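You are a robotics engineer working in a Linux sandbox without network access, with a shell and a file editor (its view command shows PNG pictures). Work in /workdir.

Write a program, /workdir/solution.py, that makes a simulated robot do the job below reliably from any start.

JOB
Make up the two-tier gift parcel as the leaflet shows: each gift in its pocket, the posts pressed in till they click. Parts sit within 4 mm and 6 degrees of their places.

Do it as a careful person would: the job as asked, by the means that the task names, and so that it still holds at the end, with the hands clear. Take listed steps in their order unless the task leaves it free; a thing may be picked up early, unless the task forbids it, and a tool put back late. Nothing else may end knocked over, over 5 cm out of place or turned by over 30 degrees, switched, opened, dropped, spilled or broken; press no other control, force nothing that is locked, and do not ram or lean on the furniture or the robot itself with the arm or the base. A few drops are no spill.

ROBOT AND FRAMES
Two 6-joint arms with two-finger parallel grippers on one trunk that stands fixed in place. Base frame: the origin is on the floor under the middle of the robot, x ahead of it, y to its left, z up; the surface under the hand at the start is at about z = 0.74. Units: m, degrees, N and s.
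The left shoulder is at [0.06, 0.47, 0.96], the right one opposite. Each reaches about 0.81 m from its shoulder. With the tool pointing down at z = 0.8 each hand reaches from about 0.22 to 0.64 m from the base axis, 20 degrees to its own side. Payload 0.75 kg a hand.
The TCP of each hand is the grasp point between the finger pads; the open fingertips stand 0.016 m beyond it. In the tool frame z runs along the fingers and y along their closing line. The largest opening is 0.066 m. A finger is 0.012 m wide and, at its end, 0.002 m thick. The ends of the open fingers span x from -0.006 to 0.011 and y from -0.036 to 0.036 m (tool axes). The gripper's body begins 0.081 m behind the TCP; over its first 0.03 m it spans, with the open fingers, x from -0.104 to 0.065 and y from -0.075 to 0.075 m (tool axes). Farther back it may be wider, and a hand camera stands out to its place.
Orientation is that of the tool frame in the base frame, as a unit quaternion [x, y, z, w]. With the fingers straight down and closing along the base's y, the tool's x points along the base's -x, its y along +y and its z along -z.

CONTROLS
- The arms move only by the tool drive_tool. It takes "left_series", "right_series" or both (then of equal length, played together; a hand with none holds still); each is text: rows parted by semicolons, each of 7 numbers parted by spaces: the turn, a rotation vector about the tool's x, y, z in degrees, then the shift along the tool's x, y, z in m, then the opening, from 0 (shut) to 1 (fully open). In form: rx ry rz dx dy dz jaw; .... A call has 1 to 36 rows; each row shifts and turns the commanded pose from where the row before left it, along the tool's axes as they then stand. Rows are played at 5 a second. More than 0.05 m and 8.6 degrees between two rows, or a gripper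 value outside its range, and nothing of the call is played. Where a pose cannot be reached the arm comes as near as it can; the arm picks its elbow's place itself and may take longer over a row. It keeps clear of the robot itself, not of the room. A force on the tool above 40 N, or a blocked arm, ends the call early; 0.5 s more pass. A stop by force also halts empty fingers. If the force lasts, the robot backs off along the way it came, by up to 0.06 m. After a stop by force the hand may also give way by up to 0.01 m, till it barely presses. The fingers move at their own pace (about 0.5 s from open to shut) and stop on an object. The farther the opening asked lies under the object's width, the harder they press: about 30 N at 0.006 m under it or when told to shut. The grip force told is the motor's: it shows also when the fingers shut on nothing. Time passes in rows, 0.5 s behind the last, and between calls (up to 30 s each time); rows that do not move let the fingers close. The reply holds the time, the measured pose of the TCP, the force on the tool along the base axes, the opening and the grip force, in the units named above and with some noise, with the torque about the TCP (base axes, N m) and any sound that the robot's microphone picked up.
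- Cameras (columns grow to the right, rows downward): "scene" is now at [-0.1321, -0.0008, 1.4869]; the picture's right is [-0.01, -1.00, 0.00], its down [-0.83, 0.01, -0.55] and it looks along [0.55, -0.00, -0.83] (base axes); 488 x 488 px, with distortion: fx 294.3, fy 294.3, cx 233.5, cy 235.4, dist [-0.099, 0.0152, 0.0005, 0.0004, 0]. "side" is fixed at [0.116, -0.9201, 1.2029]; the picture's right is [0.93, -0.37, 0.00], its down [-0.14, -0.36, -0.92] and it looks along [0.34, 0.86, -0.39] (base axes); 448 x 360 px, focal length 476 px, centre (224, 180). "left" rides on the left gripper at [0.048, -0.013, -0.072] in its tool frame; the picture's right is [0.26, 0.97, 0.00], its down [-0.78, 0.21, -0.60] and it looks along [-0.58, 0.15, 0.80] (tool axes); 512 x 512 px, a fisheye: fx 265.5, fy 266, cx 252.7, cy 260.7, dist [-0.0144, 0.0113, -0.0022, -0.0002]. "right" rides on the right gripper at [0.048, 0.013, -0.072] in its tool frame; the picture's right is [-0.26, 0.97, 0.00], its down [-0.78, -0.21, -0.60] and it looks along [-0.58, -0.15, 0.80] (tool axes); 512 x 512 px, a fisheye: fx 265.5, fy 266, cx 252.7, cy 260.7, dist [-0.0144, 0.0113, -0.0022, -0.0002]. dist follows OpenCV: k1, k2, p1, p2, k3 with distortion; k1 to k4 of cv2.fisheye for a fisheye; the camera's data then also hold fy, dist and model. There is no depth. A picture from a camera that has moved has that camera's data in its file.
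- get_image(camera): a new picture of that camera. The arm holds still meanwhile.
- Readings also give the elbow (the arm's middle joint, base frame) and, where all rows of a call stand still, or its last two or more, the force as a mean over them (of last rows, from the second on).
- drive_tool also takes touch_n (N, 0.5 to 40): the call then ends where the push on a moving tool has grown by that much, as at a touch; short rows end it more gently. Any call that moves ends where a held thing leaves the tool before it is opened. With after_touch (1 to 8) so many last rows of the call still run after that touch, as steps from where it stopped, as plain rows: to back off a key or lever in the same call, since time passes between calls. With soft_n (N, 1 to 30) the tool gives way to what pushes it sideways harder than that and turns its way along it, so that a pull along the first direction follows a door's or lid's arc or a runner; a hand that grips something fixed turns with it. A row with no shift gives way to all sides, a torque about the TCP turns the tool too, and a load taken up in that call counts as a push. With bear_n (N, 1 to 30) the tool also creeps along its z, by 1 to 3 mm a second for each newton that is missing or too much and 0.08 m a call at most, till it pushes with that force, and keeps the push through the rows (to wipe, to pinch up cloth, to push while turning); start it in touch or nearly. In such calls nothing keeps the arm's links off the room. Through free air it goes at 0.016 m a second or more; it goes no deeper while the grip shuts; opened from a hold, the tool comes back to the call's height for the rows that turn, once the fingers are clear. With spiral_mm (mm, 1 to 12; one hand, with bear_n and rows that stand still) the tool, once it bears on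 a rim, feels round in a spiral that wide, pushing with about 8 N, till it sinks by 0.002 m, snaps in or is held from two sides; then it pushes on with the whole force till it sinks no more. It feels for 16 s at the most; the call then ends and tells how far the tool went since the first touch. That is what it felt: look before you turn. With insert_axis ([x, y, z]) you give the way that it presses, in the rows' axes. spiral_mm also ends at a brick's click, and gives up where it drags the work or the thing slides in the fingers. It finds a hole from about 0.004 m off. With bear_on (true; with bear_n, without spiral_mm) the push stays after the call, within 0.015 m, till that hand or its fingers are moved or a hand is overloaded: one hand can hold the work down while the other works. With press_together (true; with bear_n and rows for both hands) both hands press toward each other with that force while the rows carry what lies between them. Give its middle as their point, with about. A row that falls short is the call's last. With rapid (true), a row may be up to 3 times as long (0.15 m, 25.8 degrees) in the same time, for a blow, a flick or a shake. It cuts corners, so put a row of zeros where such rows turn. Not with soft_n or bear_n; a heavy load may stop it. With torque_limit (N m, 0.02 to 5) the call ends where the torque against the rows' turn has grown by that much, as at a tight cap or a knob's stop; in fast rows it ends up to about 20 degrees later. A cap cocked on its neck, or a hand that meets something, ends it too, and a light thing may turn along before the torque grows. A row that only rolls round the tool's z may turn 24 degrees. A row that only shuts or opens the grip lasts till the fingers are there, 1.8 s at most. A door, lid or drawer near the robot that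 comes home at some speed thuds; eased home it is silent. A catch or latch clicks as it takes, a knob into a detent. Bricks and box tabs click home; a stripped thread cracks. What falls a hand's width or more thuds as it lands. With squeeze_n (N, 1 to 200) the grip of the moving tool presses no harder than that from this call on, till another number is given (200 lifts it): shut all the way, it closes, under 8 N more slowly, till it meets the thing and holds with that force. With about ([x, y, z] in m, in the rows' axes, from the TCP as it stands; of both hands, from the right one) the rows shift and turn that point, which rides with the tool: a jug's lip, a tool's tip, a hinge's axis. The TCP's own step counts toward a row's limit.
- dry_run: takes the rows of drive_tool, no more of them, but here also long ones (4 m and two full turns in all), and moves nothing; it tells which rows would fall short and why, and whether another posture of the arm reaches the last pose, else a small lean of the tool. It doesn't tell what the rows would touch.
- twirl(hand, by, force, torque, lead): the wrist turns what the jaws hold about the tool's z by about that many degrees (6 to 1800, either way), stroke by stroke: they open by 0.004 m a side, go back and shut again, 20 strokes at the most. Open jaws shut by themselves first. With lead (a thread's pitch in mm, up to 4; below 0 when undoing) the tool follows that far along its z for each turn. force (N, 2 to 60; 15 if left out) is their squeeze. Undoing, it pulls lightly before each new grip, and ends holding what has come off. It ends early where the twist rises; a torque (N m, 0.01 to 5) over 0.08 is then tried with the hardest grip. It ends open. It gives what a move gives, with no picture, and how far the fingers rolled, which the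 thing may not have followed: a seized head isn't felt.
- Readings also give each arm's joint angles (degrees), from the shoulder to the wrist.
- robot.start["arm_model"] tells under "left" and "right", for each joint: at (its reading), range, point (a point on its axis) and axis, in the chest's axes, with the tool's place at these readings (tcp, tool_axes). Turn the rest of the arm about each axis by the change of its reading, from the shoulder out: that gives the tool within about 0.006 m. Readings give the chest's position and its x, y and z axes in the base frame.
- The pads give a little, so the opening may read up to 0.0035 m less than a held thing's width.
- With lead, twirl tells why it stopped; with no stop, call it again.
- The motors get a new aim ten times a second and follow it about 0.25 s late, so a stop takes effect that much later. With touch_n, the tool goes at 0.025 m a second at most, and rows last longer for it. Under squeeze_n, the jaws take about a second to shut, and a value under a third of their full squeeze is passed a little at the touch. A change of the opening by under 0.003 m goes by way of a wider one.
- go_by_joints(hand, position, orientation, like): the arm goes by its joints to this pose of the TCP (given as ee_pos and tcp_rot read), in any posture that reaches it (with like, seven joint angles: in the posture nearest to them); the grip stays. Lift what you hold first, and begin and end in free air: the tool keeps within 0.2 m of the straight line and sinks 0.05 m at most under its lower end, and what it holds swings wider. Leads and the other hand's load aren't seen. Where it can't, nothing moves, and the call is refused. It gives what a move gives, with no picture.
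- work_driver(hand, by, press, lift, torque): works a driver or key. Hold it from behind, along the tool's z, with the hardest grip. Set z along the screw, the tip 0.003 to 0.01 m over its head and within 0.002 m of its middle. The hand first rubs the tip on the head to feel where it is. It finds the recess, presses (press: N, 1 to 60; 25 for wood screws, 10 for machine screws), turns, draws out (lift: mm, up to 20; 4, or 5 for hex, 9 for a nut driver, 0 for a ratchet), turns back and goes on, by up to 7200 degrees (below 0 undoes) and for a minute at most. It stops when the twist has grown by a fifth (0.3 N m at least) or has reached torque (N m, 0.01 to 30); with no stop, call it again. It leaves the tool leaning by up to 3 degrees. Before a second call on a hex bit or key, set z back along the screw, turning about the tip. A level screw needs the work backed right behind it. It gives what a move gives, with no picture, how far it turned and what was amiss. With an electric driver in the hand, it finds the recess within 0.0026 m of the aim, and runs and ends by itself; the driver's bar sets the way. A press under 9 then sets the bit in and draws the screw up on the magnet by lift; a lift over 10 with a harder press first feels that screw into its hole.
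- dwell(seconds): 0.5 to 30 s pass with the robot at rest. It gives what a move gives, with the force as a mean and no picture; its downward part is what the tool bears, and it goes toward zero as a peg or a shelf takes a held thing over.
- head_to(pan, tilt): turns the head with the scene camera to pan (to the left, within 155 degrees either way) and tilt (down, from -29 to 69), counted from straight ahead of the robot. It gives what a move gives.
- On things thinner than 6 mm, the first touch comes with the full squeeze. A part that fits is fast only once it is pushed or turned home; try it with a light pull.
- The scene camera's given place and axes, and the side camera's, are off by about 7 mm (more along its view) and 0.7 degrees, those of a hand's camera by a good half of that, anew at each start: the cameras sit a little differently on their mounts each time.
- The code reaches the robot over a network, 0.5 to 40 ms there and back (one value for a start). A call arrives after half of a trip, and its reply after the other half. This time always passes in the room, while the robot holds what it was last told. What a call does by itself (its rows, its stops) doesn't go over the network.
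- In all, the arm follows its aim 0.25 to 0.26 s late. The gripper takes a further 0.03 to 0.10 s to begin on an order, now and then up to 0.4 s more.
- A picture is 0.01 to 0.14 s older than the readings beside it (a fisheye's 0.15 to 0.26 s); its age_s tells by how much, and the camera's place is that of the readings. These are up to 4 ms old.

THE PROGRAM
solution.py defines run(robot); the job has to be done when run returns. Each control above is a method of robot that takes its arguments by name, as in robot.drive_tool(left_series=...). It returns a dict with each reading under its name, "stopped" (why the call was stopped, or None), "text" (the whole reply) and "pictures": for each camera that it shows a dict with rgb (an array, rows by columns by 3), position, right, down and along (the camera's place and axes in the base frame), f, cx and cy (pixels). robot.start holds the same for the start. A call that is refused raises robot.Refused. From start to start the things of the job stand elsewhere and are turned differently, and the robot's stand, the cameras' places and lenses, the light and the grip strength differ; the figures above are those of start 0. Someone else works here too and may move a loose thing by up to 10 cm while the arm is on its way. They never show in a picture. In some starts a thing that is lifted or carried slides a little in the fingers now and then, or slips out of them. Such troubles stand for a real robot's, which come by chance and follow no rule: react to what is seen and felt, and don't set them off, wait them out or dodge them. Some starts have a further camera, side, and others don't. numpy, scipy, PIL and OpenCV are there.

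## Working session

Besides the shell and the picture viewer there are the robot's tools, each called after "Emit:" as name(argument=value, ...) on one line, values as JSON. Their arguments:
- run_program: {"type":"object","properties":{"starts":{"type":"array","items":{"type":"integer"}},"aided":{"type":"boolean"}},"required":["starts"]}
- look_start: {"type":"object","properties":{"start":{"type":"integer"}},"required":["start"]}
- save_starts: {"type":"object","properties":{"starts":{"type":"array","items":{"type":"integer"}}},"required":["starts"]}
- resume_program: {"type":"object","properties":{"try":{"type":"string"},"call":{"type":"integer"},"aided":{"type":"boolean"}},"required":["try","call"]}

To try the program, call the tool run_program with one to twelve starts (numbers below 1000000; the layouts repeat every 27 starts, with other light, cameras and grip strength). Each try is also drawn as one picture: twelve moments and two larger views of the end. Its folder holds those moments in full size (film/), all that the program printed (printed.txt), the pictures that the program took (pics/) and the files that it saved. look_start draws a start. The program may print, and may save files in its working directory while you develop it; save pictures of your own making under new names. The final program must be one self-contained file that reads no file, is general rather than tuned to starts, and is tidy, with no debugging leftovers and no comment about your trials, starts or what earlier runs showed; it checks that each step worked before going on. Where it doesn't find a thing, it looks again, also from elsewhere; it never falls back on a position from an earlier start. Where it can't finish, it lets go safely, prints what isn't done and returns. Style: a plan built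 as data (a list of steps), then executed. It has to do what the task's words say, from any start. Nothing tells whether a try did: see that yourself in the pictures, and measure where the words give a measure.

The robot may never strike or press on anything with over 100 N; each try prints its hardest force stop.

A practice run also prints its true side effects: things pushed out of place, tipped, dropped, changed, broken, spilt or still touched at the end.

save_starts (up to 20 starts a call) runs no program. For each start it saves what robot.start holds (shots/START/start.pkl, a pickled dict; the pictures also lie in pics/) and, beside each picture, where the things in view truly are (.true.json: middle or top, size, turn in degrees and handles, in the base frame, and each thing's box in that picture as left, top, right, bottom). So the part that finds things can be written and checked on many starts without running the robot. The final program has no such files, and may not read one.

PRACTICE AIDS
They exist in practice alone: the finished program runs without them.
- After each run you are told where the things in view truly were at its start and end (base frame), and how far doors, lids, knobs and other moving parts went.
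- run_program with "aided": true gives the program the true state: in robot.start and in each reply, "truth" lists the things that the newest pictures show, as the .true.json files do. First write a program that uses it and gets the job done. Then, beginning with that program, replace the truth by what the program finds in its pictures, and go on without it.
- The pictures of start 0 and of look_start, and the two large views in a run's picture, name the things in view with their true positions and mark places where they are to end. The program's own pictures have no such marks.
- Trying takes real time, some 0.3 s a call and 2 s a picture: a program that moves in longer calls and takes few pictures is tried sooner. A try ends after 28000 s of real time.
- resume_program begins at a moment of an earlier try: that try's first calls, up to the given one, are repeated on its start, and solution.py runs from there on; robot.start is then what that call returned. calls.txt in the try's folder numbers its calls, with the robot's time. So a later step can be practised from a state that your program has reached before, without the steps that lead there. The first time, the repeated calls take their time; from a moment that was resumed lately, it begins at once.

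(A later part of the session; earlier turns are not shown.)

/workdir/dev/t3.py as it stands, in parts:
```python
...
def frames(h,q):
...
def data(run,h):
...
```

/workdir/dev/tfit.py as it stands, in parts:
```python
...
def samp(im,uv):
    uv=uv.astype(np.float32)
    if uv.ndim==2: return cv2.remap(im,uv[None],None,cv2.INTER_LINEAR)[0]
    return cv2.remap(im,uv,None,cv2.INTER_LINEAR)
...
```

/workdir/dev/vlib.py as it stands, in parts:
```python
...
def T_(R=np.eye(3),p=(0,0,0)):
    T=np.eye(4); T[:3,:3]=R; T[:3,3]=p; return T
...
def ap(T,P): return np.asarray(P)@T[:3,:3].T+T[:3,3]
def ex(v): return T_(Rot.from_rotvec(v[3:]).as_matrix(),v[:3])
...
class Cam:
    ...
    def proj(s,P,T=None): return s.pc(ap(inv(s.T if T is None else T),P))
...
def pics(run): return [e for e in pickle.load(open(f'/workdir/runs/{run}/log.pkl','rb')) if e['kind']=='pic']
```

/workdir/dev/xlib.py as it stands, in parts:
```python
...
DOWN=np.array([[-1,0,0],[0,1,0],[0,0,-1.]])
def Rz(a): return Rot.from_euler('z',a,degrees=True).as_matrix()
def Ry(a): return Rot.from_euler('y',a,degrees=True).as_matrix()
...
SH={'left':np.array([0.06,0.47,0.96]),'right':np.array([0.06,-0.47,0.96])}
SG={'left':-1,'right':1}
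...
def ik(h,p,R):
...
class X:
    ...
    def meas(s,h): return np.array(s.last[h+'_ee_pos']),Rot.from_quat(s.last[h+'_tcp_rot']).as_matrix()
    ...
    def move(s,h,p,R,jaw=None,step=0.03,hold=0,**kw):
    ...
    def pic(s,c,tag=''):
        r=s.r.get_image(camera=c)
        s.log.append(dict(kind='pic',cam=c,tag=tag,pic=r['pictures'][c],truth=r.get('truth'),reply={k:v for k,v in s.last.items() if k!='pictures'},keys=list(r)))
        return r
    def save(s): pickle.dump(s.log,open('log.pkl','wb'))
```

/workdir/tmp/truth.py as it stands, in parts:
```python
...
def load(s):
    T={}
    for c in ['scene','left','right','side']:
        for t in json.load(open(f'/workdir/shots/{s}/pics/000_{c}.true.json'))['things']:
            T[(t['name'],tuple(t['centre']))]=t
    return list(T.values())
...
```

Emit:
run_program(starts=[21], aided=true)

```text
start 21: the program ran to its end; ended at 161 s after 181 calls; force stops 0; side effects: none; picture: runs/009_start21/film.png
truly, at the start (base frame, m): large rattan tray middle [0.484, 0.006, 0.756], turned -92.0 degrees; tea carton middle [0.634, 0.12, 0.778], turned 171.0 degrees; coffee carton middle [0.436, 0.235, 0.786], turned 51.0 degrees; date carton middle [0.617, 0.364, 0.786], turned -4.0 degrees; small jam jar middle [0.631, 0.285, 0.776], turned 17.0 degrees; small honey jar middle [0.564, 0.492, 0.768], turned -99.0 degrees; small jam jar middle [0.302, 0.073, 0.768], turned -16.0 degrees; small honey jar middle [0.362, 0.494, 0.768], turned -44.0 degrees; small rattan tray middle [0.387, -0.3, 0.764], turned -90.0 degrees; sweet carton middle [0.318, -0.093, 0.767], turned 22.0 degrees; sweet carton middle [0.319, 0.148, 0.767], turned -145.0 degrees; sweet carton middle [0.487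, 0.377, 0.775], turned 20.0 degrees; sweet carton middle [0.543, 0.355, 0.775], turned -29.0 degrees; sweet carton middle [0.686, 0.49, 0.767], turned -103.0 degrees; greeting sign middle [0.507, -0.395, 0.771], turned -90.0 degrees; rattan arch middle [0.602, -0.3, 0.8], turned -90.0 degrees
truly, at the end (base frame, m): large rattan tray middle [0.484, 0.006, 0.756], turned -92.0 degrees; tea carton middle [0.634, 0.12, 0.778], turned 171.0 degrees; coffee carton middle [0.436, 0.235, 0.786], turned 51.0 degrees; date carton middle [0.617, 0.364, 0.786], turned -4.0 degrees; small jam jar middle [0.631, 0.285, 0.776], turned 17.0 degrees; small honey jar middle [0.564, 0.492, 0.768], turned -99.0 degrees; small jam jar middle [0.302, 0.073, 0.768], turned -16.0 degrees; small honey jar middle [0.362, 0.494, 0.768], turned -44.0 degrees; small rattan tray middle [0.387, -0.3, 0.764], turned -90.0 degrees; sweet carton middle [0.318, -0.093, 0.767], turned 22.0 degrees; sweet carton middle [0.319, 0.148, 0.767], turned -145.0 degrees; sweet carton middle [0.487, 0.377, 0.775], turned 20.0 degrees; sweet carton middle [0.543, 0.355, 0.775], turned -29.0 degrees; sweet carton middle [0.686, 0.49, 0.767], turned -103.0 degrees; greeting sign middle [0.507, -0.395, 0.771], turned -90.0 degrees; rattan arch middle [0.602, -0.3, 0.8], turned -90.0 degrees
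```

```bash
cd /workdir/dev; cat > plot.py <<'E'
import numpy as np, cv2
COL=[(200,0,0),(0,0,220),(0,150,0),(0,140,255),(160,0,160),(0,0,0)]
def plot(panels,out,W=1400,H=150):
    ims=[]
    for name,series in panels:
        im=np.full((H,W,3),255,np.uint8); lo=min(np.min(s) for s in series); hi=max(np.max(s) for s in series)+1e-9
        for s,c in zip(series,COL):
            pts=np.c_[np.linspace(60,W-5,len(s)),H-6-(np.array(s)-lo)/(hi-lo)*(H-12)].astype(np.int32)
            cv2.polylines(im,[pts],False,c,1,cv2.LINE_AA)
            for p in pts: cv2.circle(im,tuple(map(int,p)),1,c,-1)
        for t,y in(('%.2f'%hi,12),(name,H//2),('%.2f'%lo,H-4)): cv2.putText(im,t,(1,y),0,0.4,(0,0,0))
        im[-1]=0; ims.append(im)
    cv2.imwrite(out,np.vstack(ims))
E
cat > t5.py <<'E'
from vlib import *; from plot import plot; import glob
log=pickle.load(open(sorted(glob.glob('../runs/*/log.pkl'))[-1],'rb')); h='right'
qc=np.array([ik(h,*e['cmd']) for e in log]); q=np.array([ik(h,e['reply'][h+'_ee_pos'],Rot.from_quat(e['reply'][h+'_tcp_rot']).as_matrix()) for e in log])
qr=np.array([e['reply'][h+'_joint angles'] for e in log])[:,[0,1,3,4,5,6]]
d=np.array([np.array(e['reply'][h+'_ee_pos'])-e['cmd'][0] for e in log])*1000
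plot([('q%d'%(j+1),[qc[:150,j],qr[:150,j]]) for j in range(6)]+[('dq',list((qr-qc).T))]+[('e'+'xyz'[i],[d[:,i]]) for i in range(3)],'../tmp/a.png',H=120)
E
python3 t5.py
```

```text
(no output)
```

View /workdir/tmp/a.png

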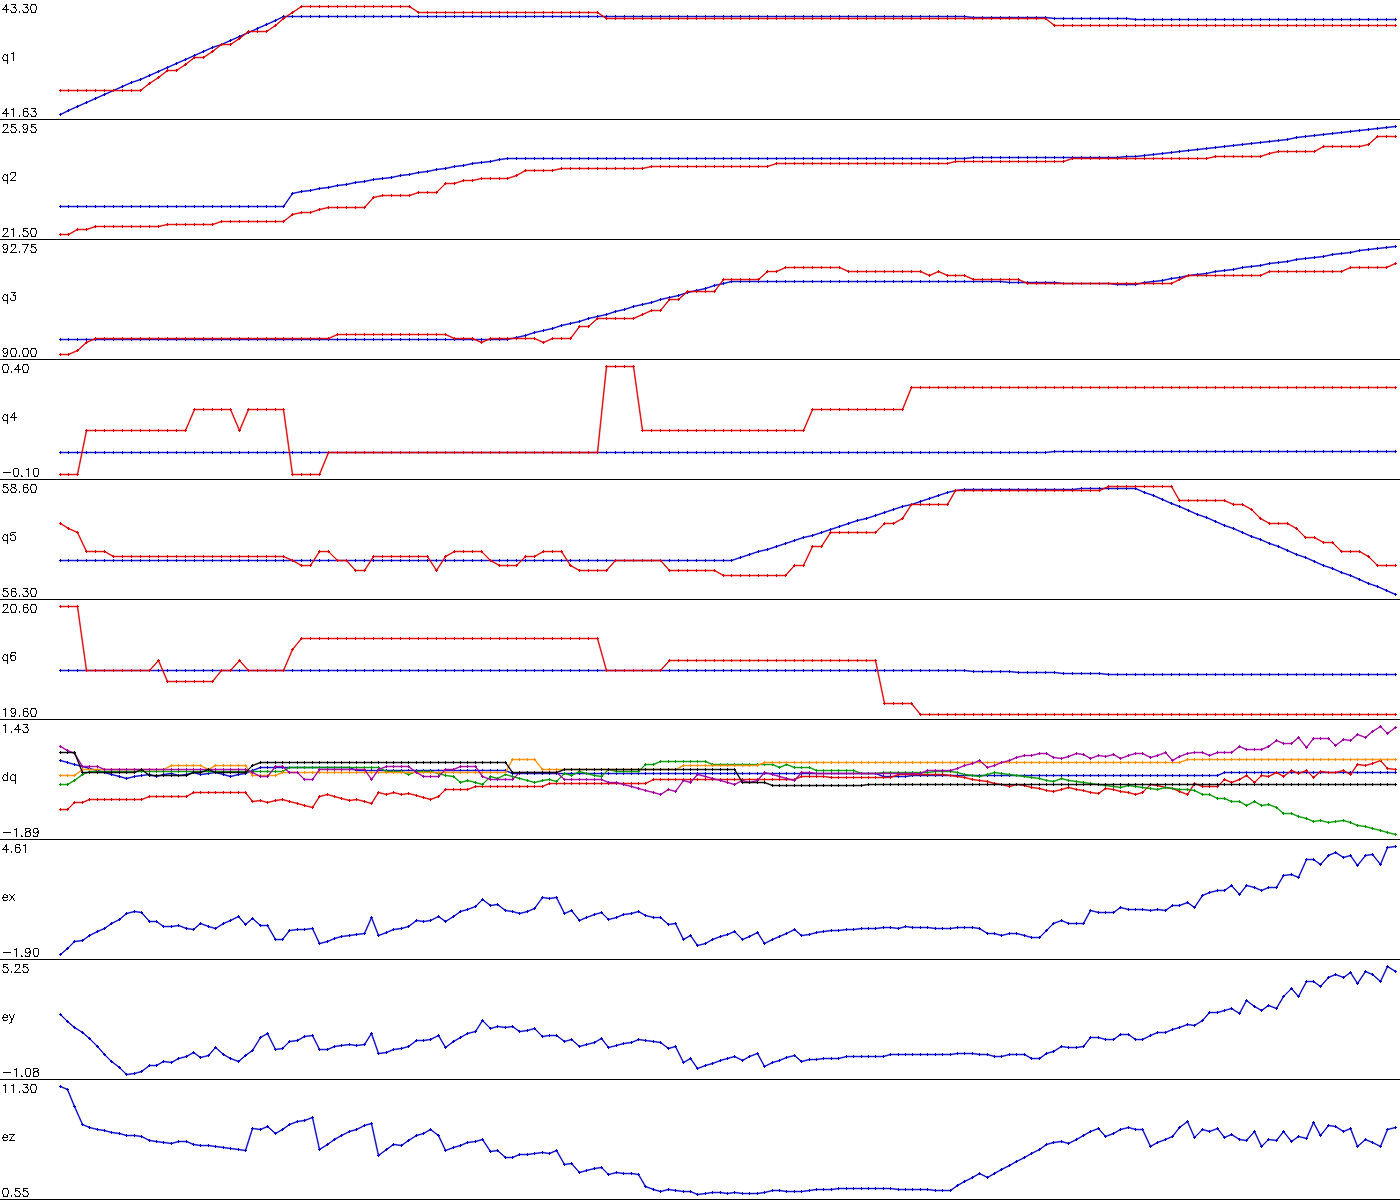

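```bash
cd /workdir/dev; cat > t6.py <<'E'
from t3 import *
for run in sorted(LL):
  for h in SH:
    rows=[]
    for e in LL[run]:
        if e['kind']=='move' and e['h']==h:
            r=e['reply']; q=np.array(r[h+'_joint angles'])[[0,1,3,4,5,6]]; qc=ik(h,*e['cmd'])
            A,O,T=frames(h,q)
            tau=np.cross(A,T[:3,3]-O)@r[h+'_force']+A@r[h+'_wrist_torque']
            rows.append((q-qc,tau))
    dq,tau=map(np.array,zip(*rows)); s=''
    for j in range(6):
        A=np.c_[np.ones(len(dq)),np.radians(dq[:,j])]
        c=np.linalg.lstsq(A,tau[:,j],rcond=None)[0]
        s+=' | %5.2f K%5.1f s%.2f/%.2f'%(*c,(tau[:,j]-A@c).std(),tau[:,j].std())
    print(run[9:],h[0],s)
E
python3 t6.py
cat > e5.py <<'E'
def run(robot):
    import sys
    sys.stdout=open('out.txt','w')
    x=X(robot)
    x.move('right',[0.3,-0.3,1.0],DOWN)
    x.move('left',[0.3,0.12,1.0],DOWN)
    x.move('right',[0.32,-0.04,1.0],Rz(105)@Ry(-45)@DOWN)
    for yaw in (0,-45,-90,-135,-180,-225):
        x.move('left',[0.3,0.12,0.96],Rz(yaw)@DOWN,hold=3); x.pic('right')
    for yaw in (-180,-90):
        x.move('left',[0.3,0.12,0.96],Rz(yaw)@DOWN,0,hold=3); x.pic('right')
    for j in (0.1,0.2,0.4,0.6,0.8,1):
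        x.move('left',[0.3,0.12,0.96],Rz(yaw)@DOWN,j,hold=3); x.pic('left')
    x.move('right',[0.3,-0.4,1.0],DOWN)
    h='left'
    x.move(h,[0.30,0.05,0.85],Rz(-60)@DOWN,0)
    for z in (0.77,0.755,0.745,0.735,0.725,0.71,0.69,0.67,0.65,0.63):
        x.move(h,[0.30,0.05,z],Rz(-60)@DOWN,step=0.005,hold=2)
    x.move(h,[0.30,0.05,0.80],Rz(-60)@DOWN)
    x.move(h,[0.30,0.05,0.70],Rz(-60)@DOWN,step=0.005,touch_n=4)
    x.cmd[h]=x.meas(h); x.move(h,*x.cmd[h],hold=3)
    x.move(h,*x.cmd[h],hold=15,bear_n=15)
    x.move(h,*x.cmd[h],hold=3)
    x.move(h,[0.30,0.05,0.85],Rz(-60)@DOWN)
    x.save(); sys.stdout.flush()
E
cat xlib.py e5.py > ../solution.py
```

```text
21 l  | -0.09 K 39.4 s0.42/0.44 |  0.74 K -8.2 s0.85/0.85 |  0.76 K 30.7 s2.22/2.25 |  0.01 K -1.2 s0.13/0.13 |  0.06 K 29.1 s1.52/1.53 | -0.00 K -0.7 s0.03/0.03
21 r  |  0.17 K 15.9 s0.34/0.35 |  0.26 K -5.1 s0.81/0.82 | -0.03 K  9.3 s2.12/2.12 |  0.01 K  2.8 s0.12/0.12 | -0.09 K 29.2 s1.56/1.58 |  0.01 K  1.3 s0.02/0.03
4 l  | -0.01 K 21.2 s0.44/0.45 |  0.59 K  1.6 s0.81/0.81 |  0.79 K132.5 s1.37/1.82 | -0.00 K -0.8 s0.15/0.15 |  0.40 K-43.8 s1.21/1.25 | -0.01 K -0.8 s0.03/0.03
4 r  |  0.06 K 13.4 s0.33/0.33 |  0.29 K -3.7 s0.57/0.58 |  0.38 K 71.1 s1.75/1.89 | -0.01 K  1.4 s0.14/0.14 |  0.06 K  8.4 s1.33/1.33 | -0.01 K -0.4 s0.03/0.03
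9 l  | -0.10 K  1.1 s0.51/0.51 |  0.62 K  0.2 s0.75/0.75 |  0.70 K110.0 s1.67/1.91 |  0.00 K  3.7 s0.11/0.11 |  0.16 K 12.0 s1.38/1.38 |  0.00 K -1.3 s0.03/0.03
9 r  | -0.00 K-17.3 s0.34/0.35 |  0.41 K-15.5 s0.61/0.65 |  0.40 K 91.3 s1.72/1.94 | -0.03 K  4.1 s0.13/0.13 |  0.16 K 25.8 s1.33/1.35 |  0.00 K  0.4 s0.02/0.02
```

Emit:
run_program(starts=[10], aided=true)

```text
start 10: the program ran to its end; ended at 67 s after 49 calls; force stops 3, the hardest at 48 N; side effects: none; picture: runs/010_start10/film.png
truly, at the start (base frame, m): large rattan tray middle [0.436, 0.006, 0.756], turned -91.0 degrees; tea carton middle [0.722, 0.337, 0.778], turned -40.0 degrees; coffee carton middle [0.407, 0.509, 0.778], turned -114.0 degrees; date carton middle [0.559, 0.491, 0.778], turned -125.0 degrees; small jam jar middle [0.304, 0.432, 0.776], turned -113.0 degrees; small honey jar middle [0.576, 0.183, 0.776], turned -64.0 degrees; small jam jar middle [0.408, 0.304, 0.776], turned -85.0 degrees; small honey jar middle [0.398, 0.227, 0.776], turned -7.0 degrees; small rattan tray middle [0.337, -0.3, 0.764], turned -90.0 degrees; sweet carton middle [0.422, 0.386, 0.775], turned -88.0 degrees; sweet carton middle [0.589, -0.063, 0.767], turned -87.0 degrees; sweet carton middle [0.638, 0.256, 0.767], turned 137.0 degrees; sweet carton middle [0.475, 0.207, 0.775], turned 74.0 degrees; sweet carton middle [0.493, 0.322, 0.775], turned 125.0 degrees; greeting sign middle [0.457, -0.395, 0.771], turned -90.0 degrees; rattan arch middle [0.552, -0.3, 0.8], turned -90.0 degrees
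truly, at the end (base frame, m): large rattan tray middle [0.436, 0.006, 0.756], turned -91.0 degrees; tea carton middle [0.722, 0.337, 0.778], turned -40.0 degrees; coffee carton middle [0.407, 0.509, 0.778], turned -114.0 degrees; date carton middle [0.559, 0.491, 0.778], turned -125.0 degrees; small jam jar middle [0.304, 0.432, 0.776], turned -113.0 degrees; small honey jar middle [0.576, 0.183, 0.776], turned -64.0 degrees; small jam jar middle [0.408, 0.304, 0.776], turned -85.0 degrees; small honey jar middle [0.398, 0.227, 0.776], turned -7.0 degrees; small rattan tray middle [0.337, -0.3, 0.764], turned -90.0 degrees; sweet carton middle [0.422, 0.386, 0.775], turned -88.0 degrees; sweet carton middle [0.589, -0.063, 0.767], turned -87.0 degrees; sweet carton middle [0.638, 0.256, 0.767], turned 137.0 degrees; sweet carton middle [0.475, 0.207, 0.775], turned 74.0 degrees; sweet carton middle [0.493, 0.322, 0.775], turned 125.0 degrees; greeting sign middle [0.457, -0.395, 0.771], turned -90.0 degrees; rattan arch middle [0.552, -0.3, 0.8], turned -90.0 degrees
```

```bash
cd /workdir; R=$(ls -d runs/*/ | tail -1); tail -23 $R/out.txt | sed 's/  */ /g'; python3 - <<E
import cv2,glob,numpy as np
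f=sorted(glob.glob('$R/pics/*right.png'))[1:]
ims=[cv2.imread(f[i])[::-1,::-1][100:] for i in (0,1,2,4,5,7)]
cv2.imwrite('tmp/a.png',np.vstack([np.hstack(ims[:3]),np.hstack(ims[3:])]))
E
```

```text
l 28.8 cmd [0.3 0.12 0.96] err [-0.1 0.5 2. ] [ 0. -0.32 -0.16] dq [ 0.1 -0.3 0.04 -0.28 0.07 0.01] F [-2.9, 3.1, -1.2] w 0.0128 0.0 None []
l 30.3 cmd [0.3 0.12 0.96] err [0. 0.5 1.9] [ 0. -0.32 -0.16] dq [ 0.09 -0.28 0.04 -0.28 0.06 -0.01] F [-0.2, 0.7, 1.8] w 0.0262 0.1 None []
l 31.8 cmd [0.3 0.12 0.96] err [0. 0.4 1.8] [ 0. -0.32 -0.16] dq [ 0.1 -0.26 0.03 -0.28 0.05 0. ] F [1.0, -0.4, 0.2] w 0.0402 0.0 None []
l 33.4 cmd [0.3 0.12 0.96] err [0.1 0.4 1.8] [ 0. -0.32 -0.16] dq [ 0.08 -0.25 0.02 -0.28 0.05 -0.01] F [-0.9, 0.0, 0.8] w 0.053 0.1 None []
l 34.9 cmd [0.3 0.12 0.96] err [0.2 0.3 1.7] [ 0. -0.32 -0.16] dq [ 0.08 -0.22 -0.01 -0.28 0.05 -0.01] F [-0.4, -0.8, 0.4] w 0.0659 0.0 None []
r 38.2 cmd [ 0.3 -0.4 1. ] err [ 1.4 2.3 -2.1] [0.92 0.11 0.69] dq [-0.31 0.38 0.09 0.94 -0.61 -1.2 ] F [5.2, 2.3, 0.2] w 0.066 0.1 None []
l 39.8 cmd [0.3 0.05 0.85] err [1.6 2.2 3.2] [ 0.4 -0.23 -0.26] dq [-0.13 -0.33 -0.09 -0.44 0.65 -0.2 ] F [-3.1, 6.6, 0.2] w 0.0 21.5 None []
l 43.9 cmd [0.3 0.05 0.77] err [ 2.2 -2.3 6.6] [-0.29 -0.5 -0.26] dq [ 0.03 -0.54 -0.48 -0.35 0.53 -0.02] F [1.1, -1.0, 1.9] w 0.0 21.3 None []
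l 45.6 cmd [0.3 0.05 0.755] err [ 1.9 -1.7 5.7] [-0.13 -0.45 -0.16] dq [ 0.04 -0.49 -0.38 -0.42 0.53 0.13] F [-0.2, 1.1, 1.5] w 0.0 21.1 None []
l 47.1 cmd [0.3 0.05 0.745] err [ 2.2 -1.7 11.9] [-0.13 -0.45 -0.16] dq [ 0.01 -1.23 -0.36 -0.42 1.26 0.11] F [-4.5, 8.9, 17.3] w 0.0 20.9 None []
l 48.6 cmd [0.3 0.05 0.735] err [ 2.3 -1.9 21.9] [-0.13 -0.45 -0.16] dq [ 0.01 -2.44 -0.3 -0.42 2.41 0.11] F [-11.4, 19.5, 31.9] w 0.0 20.9 None []
l 49.5 cmd [0.3 0.05 0.725] err [ 1.2 -2.6 31.8] [-0.33 -0.34 -0.1 ] dq [ 0.08 -3.76 0. -0.17 3.31 0.09] F [1.4, -2.5, -0.7] w 0.0 0.1 stopped in row 2 (left hand): the force on the tool passed its limit at 42 N (the readings are from after the stop); the commanded pose is now the measured one ['stops so far: 1, the hardest at 42 N', 'stopped in row 2 (left hand): the force on the tool passed its limit at 42 N (the readings are from after the stop); the commanded pose is now the measured one']
l 51.2 cmd [0.3 0.05 0.71] err [ 2.3 -3.7 46.8] [-0.6 -0.58 -0.16] dq [ 0.07 -5.69 0.34 -0.26 4.54 0.07] F [-7.4, 13.1, 19.4] w 0.0 0.0 None ['stops so far: 1, the hardest at 42 N']
l 52.6 cmd [0.3 0.05 0.69] err [ 2.2 -3.5 66.8] [-0.7 -0.52 -0.16] dq [ 0.02 -8.47 1.26 -0.14 6.35 -0.05] F [1.1, -1.4, 5.6] w 0.0 0.0 stopped in row 5 (left hand): the force on the tool passed its limit at 44 N (the readings are from after the stop); the commanded pose is now the measured one ['stops so far: 2, the hardest at 44 N', 'stopped in row 5 (left hand): the force on the tool passed its limit at 44 N (the readings are from after the stop); the commanded pose is now the measured one']
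l 54.3 cmd [0.3 0.05 0.67] err [ 2.5 -3.9 86.8] [-0.7 -0.52 -0.16] dq [ 0.02 -11.22 2.16 -0.14 8.2 -0.06] F [-10.5, 19.9, 31.0] w 0.0 0.0 None ['stops so far: 2, the hardest at 44 N']
l 55.2 cmd [0.3 0.05 0.65] err [ 2.3 -3.6 106.8] [-0.74 -0.37 -0.26] dq [ -0.05 -14.18 3.55 0.07 9.8 -0.34] F [-0.7, -0.9, 4.4] w 0.0 0.0 stopped in row 3 (left hand): the force on the tool passed its limit at 48 N (the readings are from after the stop); the commanded pose is now the measured one ['stops so far: 3, the hardest at 48 N', 'stopped in row 3 (left hand): the force on the tool passed its limit at 48 N (the readings are from after the stop); the commanded pose is now the measured one']
l 57.1 cmd [0.3 0.05 0.63] err [ 2.5 -4. 126.8] [-0.86 -0.56 -0.16] dq [ 0. -17.24 5.23 -0.08 10.98 -0.1 ] F [-10.2, 17.6, 30.9] w 0.0 0.0 None ['stops so far: 3, the hardest at 48 N']
l 58.9 cmd [0.3 0.05 0.8 ] err [ 0.6 0.9 90.4] [ 0.53 0.22 -0.1 ] dq [-0.09 -7.58 -5.56 -0.07 13.7 -0.16] F [0.3, 0.0, -2.9] w 0.0 0.1 None ['stops so far: 3, the hardest at 48 N']
l 59.9 cmd [0.3 0.05 0.7 ] err [ 2.3 -1.2 191. ] [-0.06 -0.1 -0.1 ] dq [ -0.14 -19.68 -5.05 -0.06 24.63 -0.22] F [1.4, -3.2, 0.9] w 0.0 0.1 stopped in row 3 (left hand): the force on the tool changed by as much as was asked; the commanded pose now lies on the row's line, as far along as the tool got ['stops so far: 3, the hardest at 48 N', "stopped in row 3 (left hand): the force on the tool changed by as much as was asked; the commanded pose now lies on the row's line, as far along as the tool got"]
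l 61.3 cmd [0.3023 0.0488 0.891 ] err [-0.6 -0.4 -3.6] [-0.37 -0.18 -0. ] dq [ 0.07 -0.02 0.77 0.03 -1.16 0.07] F [2.5, -3.2, 0.1] w 0.0 0.0 None ['stops so far: 3, the hardest at 48 N']
l 65.0 cmd [0.3023 0.0488 0.891 ] err [ 1.5 -5. -71.2] [-1.54 -0.83 -0.06] dq [ 0.12 5.7 4.82 0.05 -12.27 0.05] F [0.6, -0.9, 2.8] w 0.0 0.0 None ['stops so far: 3, the hardest at 48 N']
l 66.3 cmd [0.3023 0.0488 0.891 ] err [ 1.3 -4.7 -71.7] [-1.54 -0.83 -0.06] dq [ 0.12 5.69 4.96 0.05 -12.39 0.05] F [0.9, -0.5, 2.3] w 0.0 0.0 None ['stops so far: 3, the hardest at 48 N']
l 67.2 cmd [0.3 0.05 0.85] err [ 2.7 -6.5 -70.5] [-1.6 -0.93 -0.16] dq [ 0.11 7.09 2.34 -0.02 -11.28 -0.04] F [1.1, -1.7, 1.5] w 0.0 0.0 None ['stops so far: 3, the hardest at 48 N']
```

View /workdir/tmp/a.png

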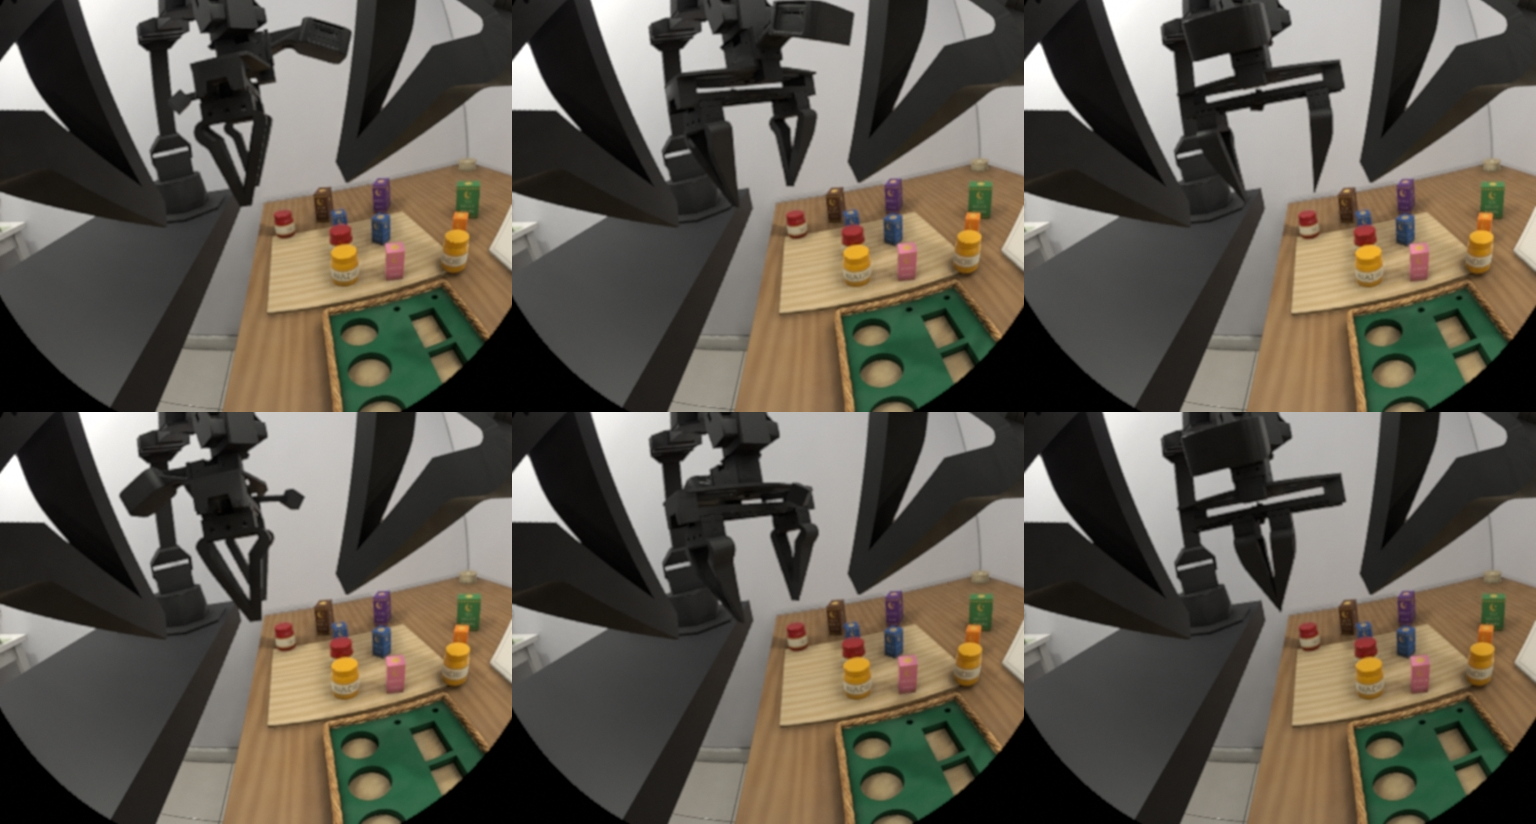

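```bash
cd /workdir/dev; cat > t7.py <<'E'
from tfit import *
L=pics('010_start10')
# fingertip picks in the montage (flipped, cropped by 100 rows)
def un(x,y): return [511-x%512,511-(y%412+100)]
def tool(e): r=e['reply']; return T_(Rot.from_quat(r['left_tcp_rot']).as_matrix(),r['left_ee_pos'])
obs=[(0,[.0025,-.034,.016],un(244,205)),(1,[.0025,-.034,.016],un(733,207)),(1,[.0025,.034,.016],un(791,185)),(2,[.0025,-.034,.016],un(1244,202)),(2,[.0025,.034,.016],un(1315,191)),(4,[.0025,.034,.016],un(255,619)),(7,[.0025,0,.016],un(1281,610))]
def f(v): return np.r_[np.concatenate([Cam(L[i]['pic']).proj(ap(ex(v)@tool(L[i]),[P]))[0]-uv for i,P,uv in obs]),v[3:]*30]
s=least_squares(f,np.zeros(6)); print(np.round(s.fun,1))
out=[]
for i,ax,o in((0,0,[0,-0.042,0]),(0,0,[0,0,0]),(7,1,[0,0,0]),(2,1,[0,0,0])):
    cam=Cam(L[i]['pic']); T=ex(s.x)@tool(L[i])
    a,z=np.meshgrid(np.arange(-.12,.09,0.0003),np.arange(-.17,.03,0.0003)); P=np.zeros((a.size,3))+o; P[:,ax]=a.ravel(); P[:,2]=z.ravel()
    im=cv2.remap(cam.rgb[...,::-1],cam.proj(ap(T,P)).reshape(*a.shape,2).astype(np.float32),None,cv2.INTER_CUBIC)
    im=(255*(im/255)**0.6).astype(np.uint8)
    for g in range(-160,91,20):
        u=int((g+120)/.3); v=int((g+170)/.3)
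        cv2.line(im,(u,0),(u,999),(0,0,255),1); cv2.line(im,(0,v),(999,v),(0,0,255),1); cv2.putText(im,str(g),(u,12),0,.45,(255,0,0)); cv2.putText(im,str(g),(0,v),0,.45,(255,0,0))
    out.append(im)
cv2.imwrite('../tmp/a.png',np.vstack([np.hstack(out[:2]),np.hstack(out[2:])]))
E
python3 t7.py
```

```text
[-1.9 -0.4 -0.8  0.6 -0.2 -0.1  0.3  0.8 -0.2  1.2  1.7 -1.6  1.1 -0.1
 -2.4 -0.4 -0.3]
```

View /workdir/tmp/a.png

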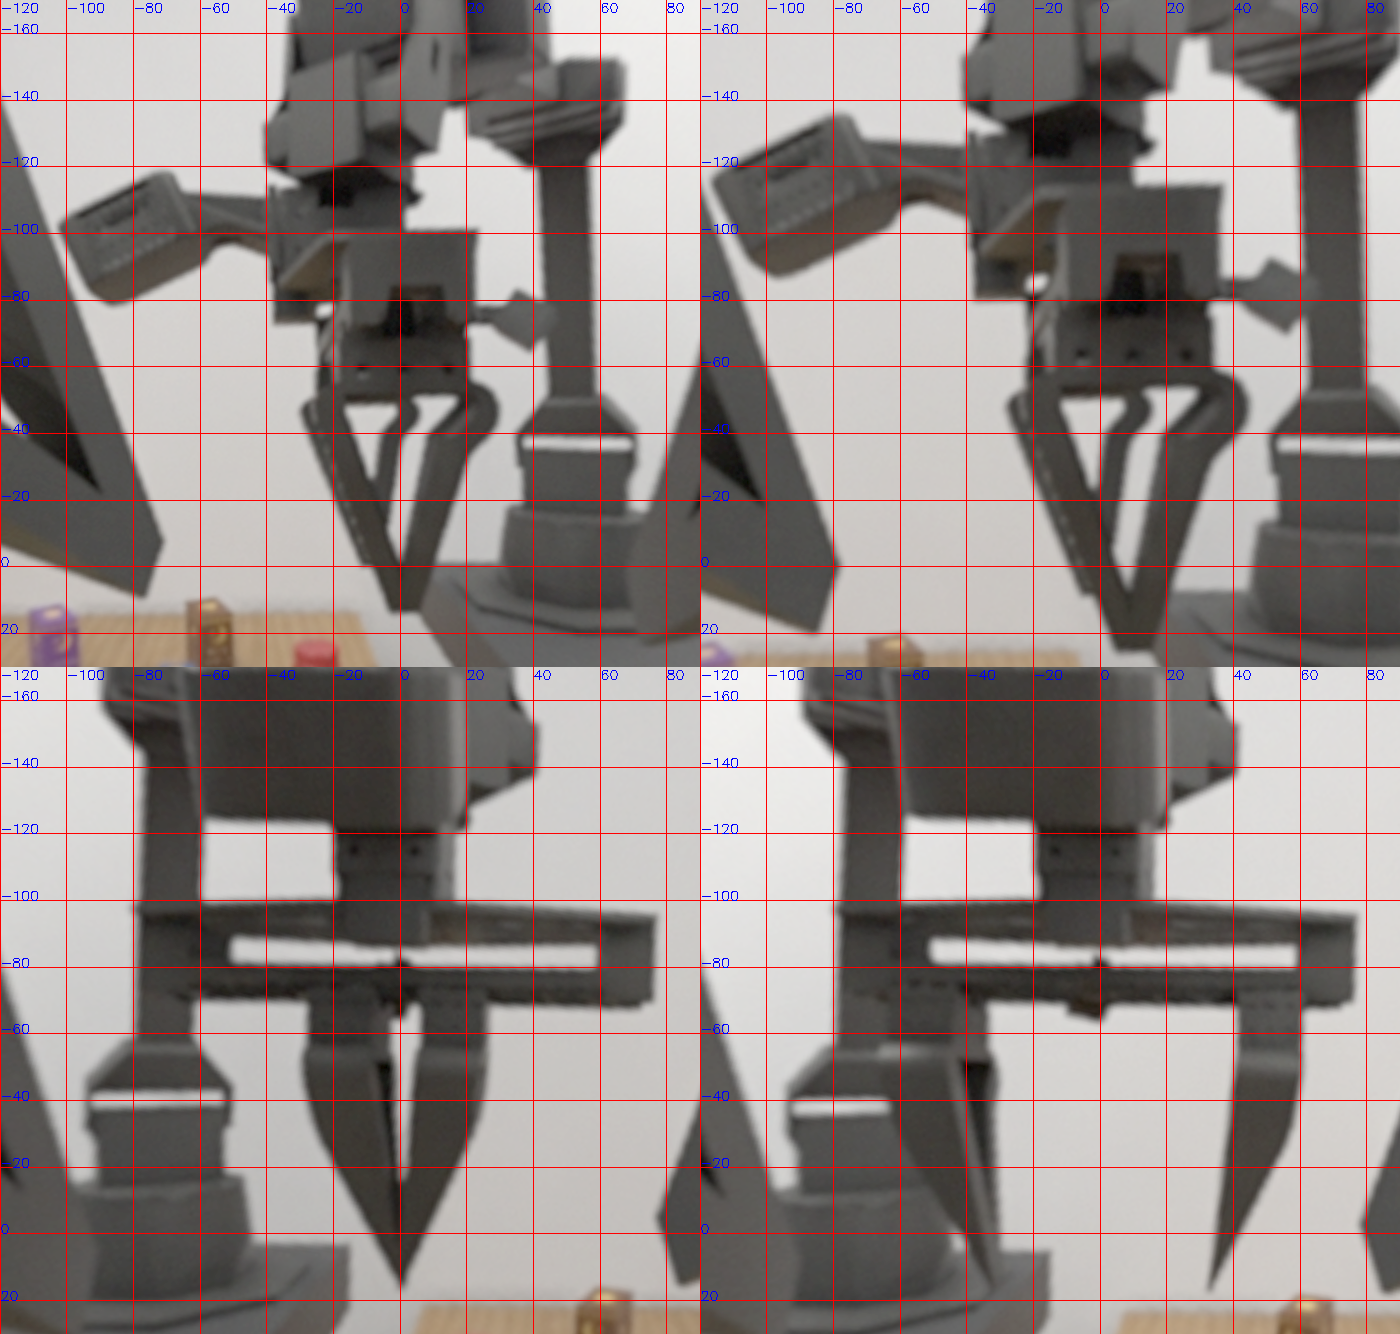

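```bash
df -h /workdir | tail -1; mkdir -p /workdir/dev/src; cd /workdir/dev; cat > t8.py <<'E'
from t3 import *
ims=[]
L=pics('010_start10')
for e in L[8::2]+L[-1:]:
    im=e['pic']['rgb'][150:400,60:420,::-1]; ims.append((255*(cv2.resize(im,None,fx=2,fy=2,interpolation=cv2.INTER_CUBIC)/255)**0.6).astype(np.uint8)); print(e['reply']['left_grip_width'])
cv2.imwrite('../tmp/a.png',np.vstack([np.hstack(ims[:2]),np.hstack(ims[2:])]))
E
python3 t8.py
```

```text
/dev/vda        252G  1.8G   80G   3% /
0.0059
0.0262
0.053
0.0659
```

View /workdir/tmp/a.png

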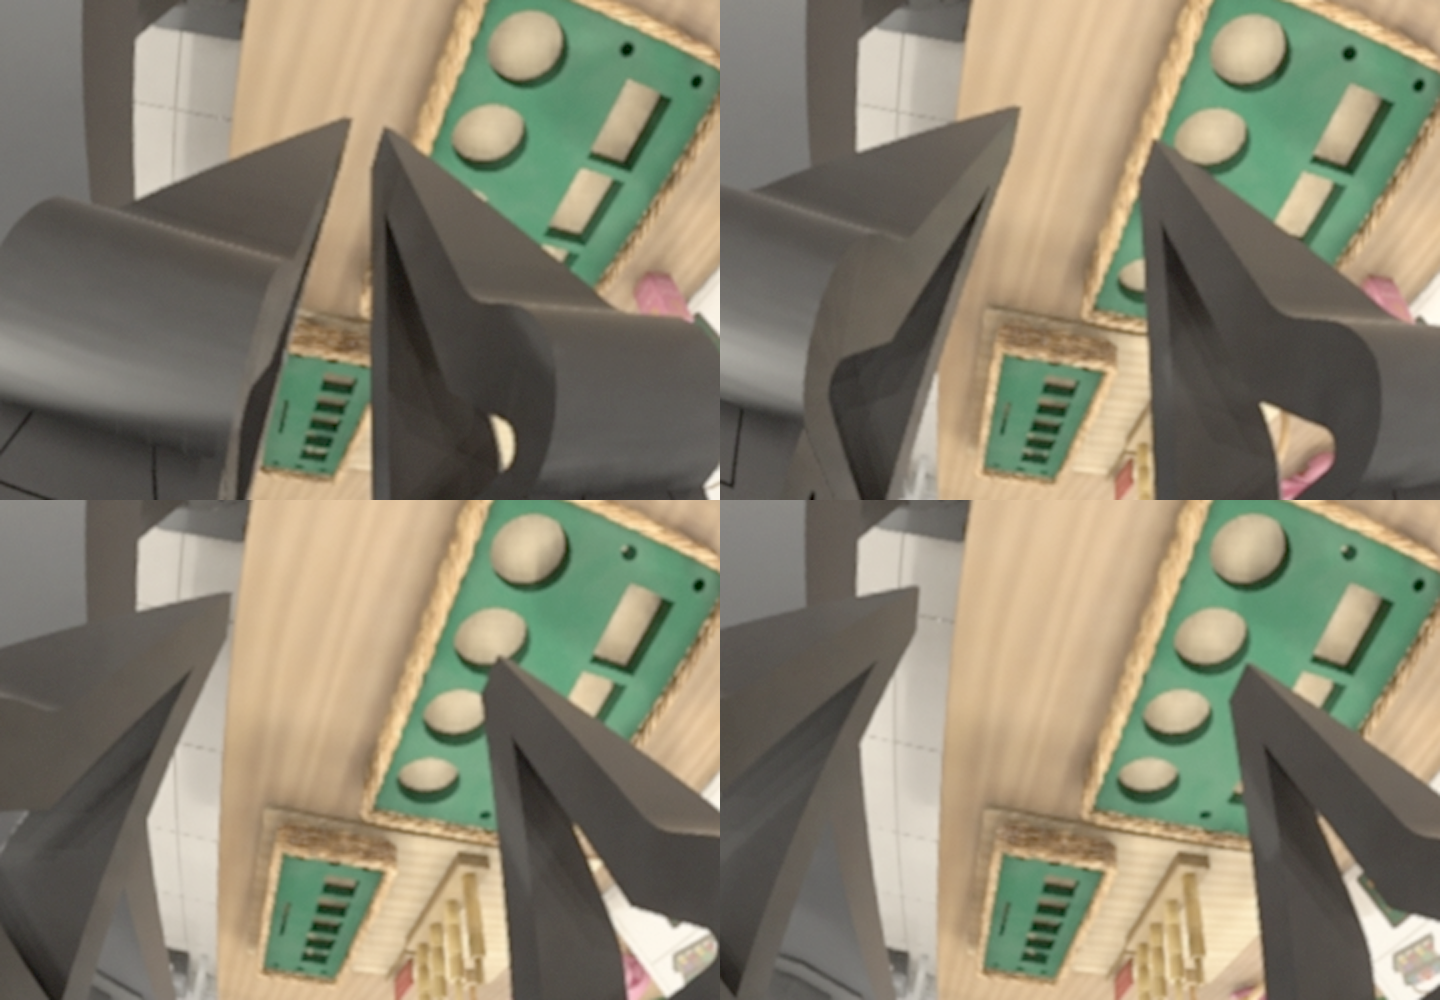

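```bash
cd /workdir/dev; cat > t9.py <<'E'
from t3 import *
for run in sorted(LL):
  for h in SH:
    A=[];b=[]
    for e in LL[run]:
        if e['kind']=='pic' and e['cam']==h:
            r=e['reply']; R=Rot.from_quat(r[h+'_tcp_rot']).as_matrix()
            A.append(np.c_[R,np.eye(3)]); b.append(e['pic']['position']-r[h+'_ee_pos'])
    A=np.vstack(A); b=np.concatenate(b)*1000
    c=np.linalg.lstsq(A,b,rcond=None)[0]; print(run,h,c,(b-A@c).reshape(-1,3).std(0))
    if run.endswith('21') and h=='right': print((b-A@c).reshape(-1,3)[:14].T)
L=pics('010_start10')
for e in L[:8]: print(e['pic']['position']*1000,np.array(e['reply']['right_ee_pos'])*1000,e['pic']['along']*1000,e['pic']['age_s'])
E
python3 t9.py
```

```text
007_start21 left [ 48.33 -12.8  -72.44   0.44   0.46   0.96] [0.15 0.21 0.15]
007_start21 right [ 48.35  12.81 -72.5    1.31   0.1    0.14] [0.15 0.17 0.18]
[[-0.27 -0.04 -0.41 -0.01 -0.16 -0.25 -0.01  0.    0.03  0.   -0.06  0.28  0.13 -0.09]
 [-0.42  0.05  0.28 -0.05  0.18 -0.18 -0.19 -0.11  0.    0.27 -0.07  0.01 -0.14 -0.24]
 [-0.47 -0.2  -0.12  0.11 -0.19  0.2   0.02 -0.01  0.04  0.03  0.17  0.38 -0.01  0.27]]
007_start4 left [ 48.32 -12.76 -72.46  -0.31   0.54   0.83] [0.18 0.11 0.16]
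007_start4 right [ 48.26  12.82 -72.59   0.31   1.03  -0.04] [0.13 0.15 0.16]
007_start9 left [ 48.3  -12.82 -72.27   0.46   0.18   0.95] [0.2  0.15 0.16]
007_start9 right [ 48.26  12.78 -72.37   0.84  -0.48   0.14] [0.19 0.17 0.16]
[ 328.9 -130.  1020.8] [ 319.6  -43.1 1003.4] [-101.   981.8 -160.8] 0.186
[ 329.  -129.6 1021. ] [ 319.6  -42.7 1003.7] [-101.7  981.8 -160.2] 0.215
[ 329.2 -129.3 1021.1] [ 319.6  -42.2 1004.1] [-102.3  981.8 -159.6] 0.2
[ 329.3 -129.  1021.2] [ 319.6  -42.  1004.1] [-102.8  981.8 -159.3] 0.186
[ 329.3 -128.8 1021.2] [ 319.6  -41.8 1004.2] [-103.2  981.8 -159.1] 0.215
[ 329.  -128.6 1020.9] [ 319.5  -41.7 1004.1] [-103.5  981.8 -159.3] 0.211
[ 329.  -128.4 1020.8] [ 319.6  -41.5 1004. ] [-103.8  981.7 -159.3] 0.216
[ 329.  -128.3 1020.7] [ 319.5  -41.4 1003.9] [-104.3  981.7 -159.3] 0.206
```

```bash
cd /workdir/dev; cat > t10.py <<'E'
from t3 import *
S=[]
for run in sorted(LL):
  for h in SH:
    D,M=data(run,h); M[:3,3]=[.0483,.0128*SG[h],-.0724]
    for d in D:
        t=d['cam']@inv(M); d['q']=ik(h,t[:3,3],t[:3,:3])
        C=np.linalg.inv(d['H'])*0.3**2+np.diag([.0002]*3+[.0005]*3)**2; d['w']=np.linalg.cholesky(np.linalg.inv(C)).T
    def f(x,raw=False):
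        o=[lg(inv(frames(h,d['q']+x[12:18])[2]@ex(x[6:12])@M@d['T'])@d['W']@ex(x[:6])) for d in D]
        if raw: return np.array(o)*[1000,1000,1000,57,57,57]
        return np.r_[np.ravel([d['w']@e for d,e in zip(D,o)]),x[:6]/[.001,.001,.01,1e-4,1e-4,.01],x[6:12]/[.004,.004,.008,.007,.007,.005],x[12:]/2]
    s=least_squares(f,np.zeros(18)); x=s.x; sd=np.sqrt(np.diag(np.linalg.inv(s.jac.T@s.jac)))
    print(run,h,f(x,True).std(0),'Wz %.1f+-%.1f'%(764+x[2]*1000,sd[2]*1000),x[6:9]*1000,sd[6:9]*1000,x[12:])
    P=[e['pic'] for e in LL[run] if e['kind']=='pic' and e['cam']==h]
    cam=Cam(P[0]); cam.im=np.mean([p['rgb'].mean(2) for p in P],0).astype(np.float32)
    w=np.mean([e['reply'][h+'_grip_width'] for e in LL[run]])
    S.append((cam,ex(x[6:12])@M,w))
def lines(p,w):
    xa,xb,t,x1,y1,x2,y2,z=p
    out=[]
    for s in(-1,1):
        for a,b,n in(((xa,t,z),(x1,y1,-20),12),((xa,0,z),(xb,0,z),5),((xb,0,z),(x2,y2,-20),12)):
            u=np.linspace(.15,.85,n)[:,None]; P=np.array(a)*(1-u)+np.array(b)*u
            out.append(np.c_[(P+[0,w*500,0])*[1,s,1],np.tile((np.array(b)-a)*[1,s,1],(n,1))])
    o=np.vstack(out)/1000; return o[:,:3],o[:,3:]
x=np.r_[6,-4,1.5,16,19,-18,3,16,np.zeros(36)]
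for reach in (8,5,3,2,2):
    ms=[]
    for k,(cam,M,w) in enumerate(S):
        T=inv(M)@ex(x[8+6*k:14+6*k]); P,Dd=lines(x[:8],w); uv=cam.pc(ap(T,P)); t=cam.pc(ap(T,P+1e-3*Dd))-uv; n=np.c_[-t[:,1],t[:,0]]; n/=np.linalg.norm(n,axis=1)[:,None]
        s=np.arange(-reach-1,reach+1.01,.25); pr=samp(cv2.GaussianBlur(cam.im,(0,0),.7),uv[:,None]+n[:,None]*s[None,:,None]); g=np.abs(pr[:,8:]-pr[:,:-8])
        ms.append((uv+n*s[4:-4][g.argmax(1)][:,None],n))
    def f(x): return np.r_[np.concatenate([((cam.pc(ap(inv(M)@ex(x[8+6*k:14+6*k]),lines(x[:8],w)[0]))-ms[k][0])*ms[k][1]).sum(1)/.3 for k,(cam,M,w) in enumerate(S)]),x[8:]/np.tile([.0004,.0004,.001,.002,.002,.005],6)]
    s=least_squares(f,x,loss='soft_l1'); x=s.x
print(x[:8],np.abs(s.fun[:-36]).mean()*.3); print(x[8:].reshape(6,6)*[1000,1000,1000,57,57,57])
E
python3 t10.py
```

```text
007_start21 left [0.27 0.27 0.52 0.07 0.06 0.04] Wz 762.3+-0.3 [-1.02 -0.26  4.37] [0.07 0.07 0.2 ] [ 0.58 -0.04  0.5  -1.74 -0.38 -0.22]
007_start21 right [0.27 0.34 0.37 0.09 0.08 0.05] Wz 762.0+-0.4 [ 5.12  3.04 -5.17] [0.08 0.08 0.22] [ 1.02  0.2   0.16 -3.9   1.37  2.5 ]
007_start4 left [0.27 0.16 0.5  0.07 0.07 0.04] Wz 760.9+-0.4 [-4.   -1.91  0.55] [0.08 0.07 0.22] [ 0.51  0.25 -0.05  0.52 -3.34 -0.24]
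007_start4 right [0.16 0.15 0.25 0.08 0.08 0.03] Wz 761.8+-0.3 [ 2.6  -1.49 -7.2 ] [0.08 0.08 0.23] [ 0.13  0.5  -0.82  0.44 -0.41 -3.48]
007_start9 left [0.21 0.27 0.62 0.06 0.05 0.04] Wz 760.6+-0.4 [ 5.11  0.48 -6.44] [0.08 0.08 0.26] [ 0.65  0.14  0.56 -1.84 -0.97 -1.08]
007_start9 right [0.29 0.22 0.37 0.16 0.09 0.06] Wz 760.5+-0.3 [ 0.81  2.25 -7.39] [0.08 0.07 0.23] [-1.04  0.05  0.26  1.56  1.65 -3.92]
[  7.96  -1.53   3.09  15.08  18.92 -14.69   3.74  15.61] 0.1432480275056699
[[-0.18 -0.12  0.25 -0.09 -0.02 -0.27]
 [ 0.08  0.18 -0.15 -0.   -0.01  0.15]
 [ 0.18  0.1   0.17  0.07  0.01 -0.1 ]
 [ 0.21  0.19  0.02 -0.03  0.    0.02]
 [-0.15  0.02  0.12  0.01 -0.    0.02]
 [-0.13  0.15 -0.48 -0.02  0.03 -0.46]]
```

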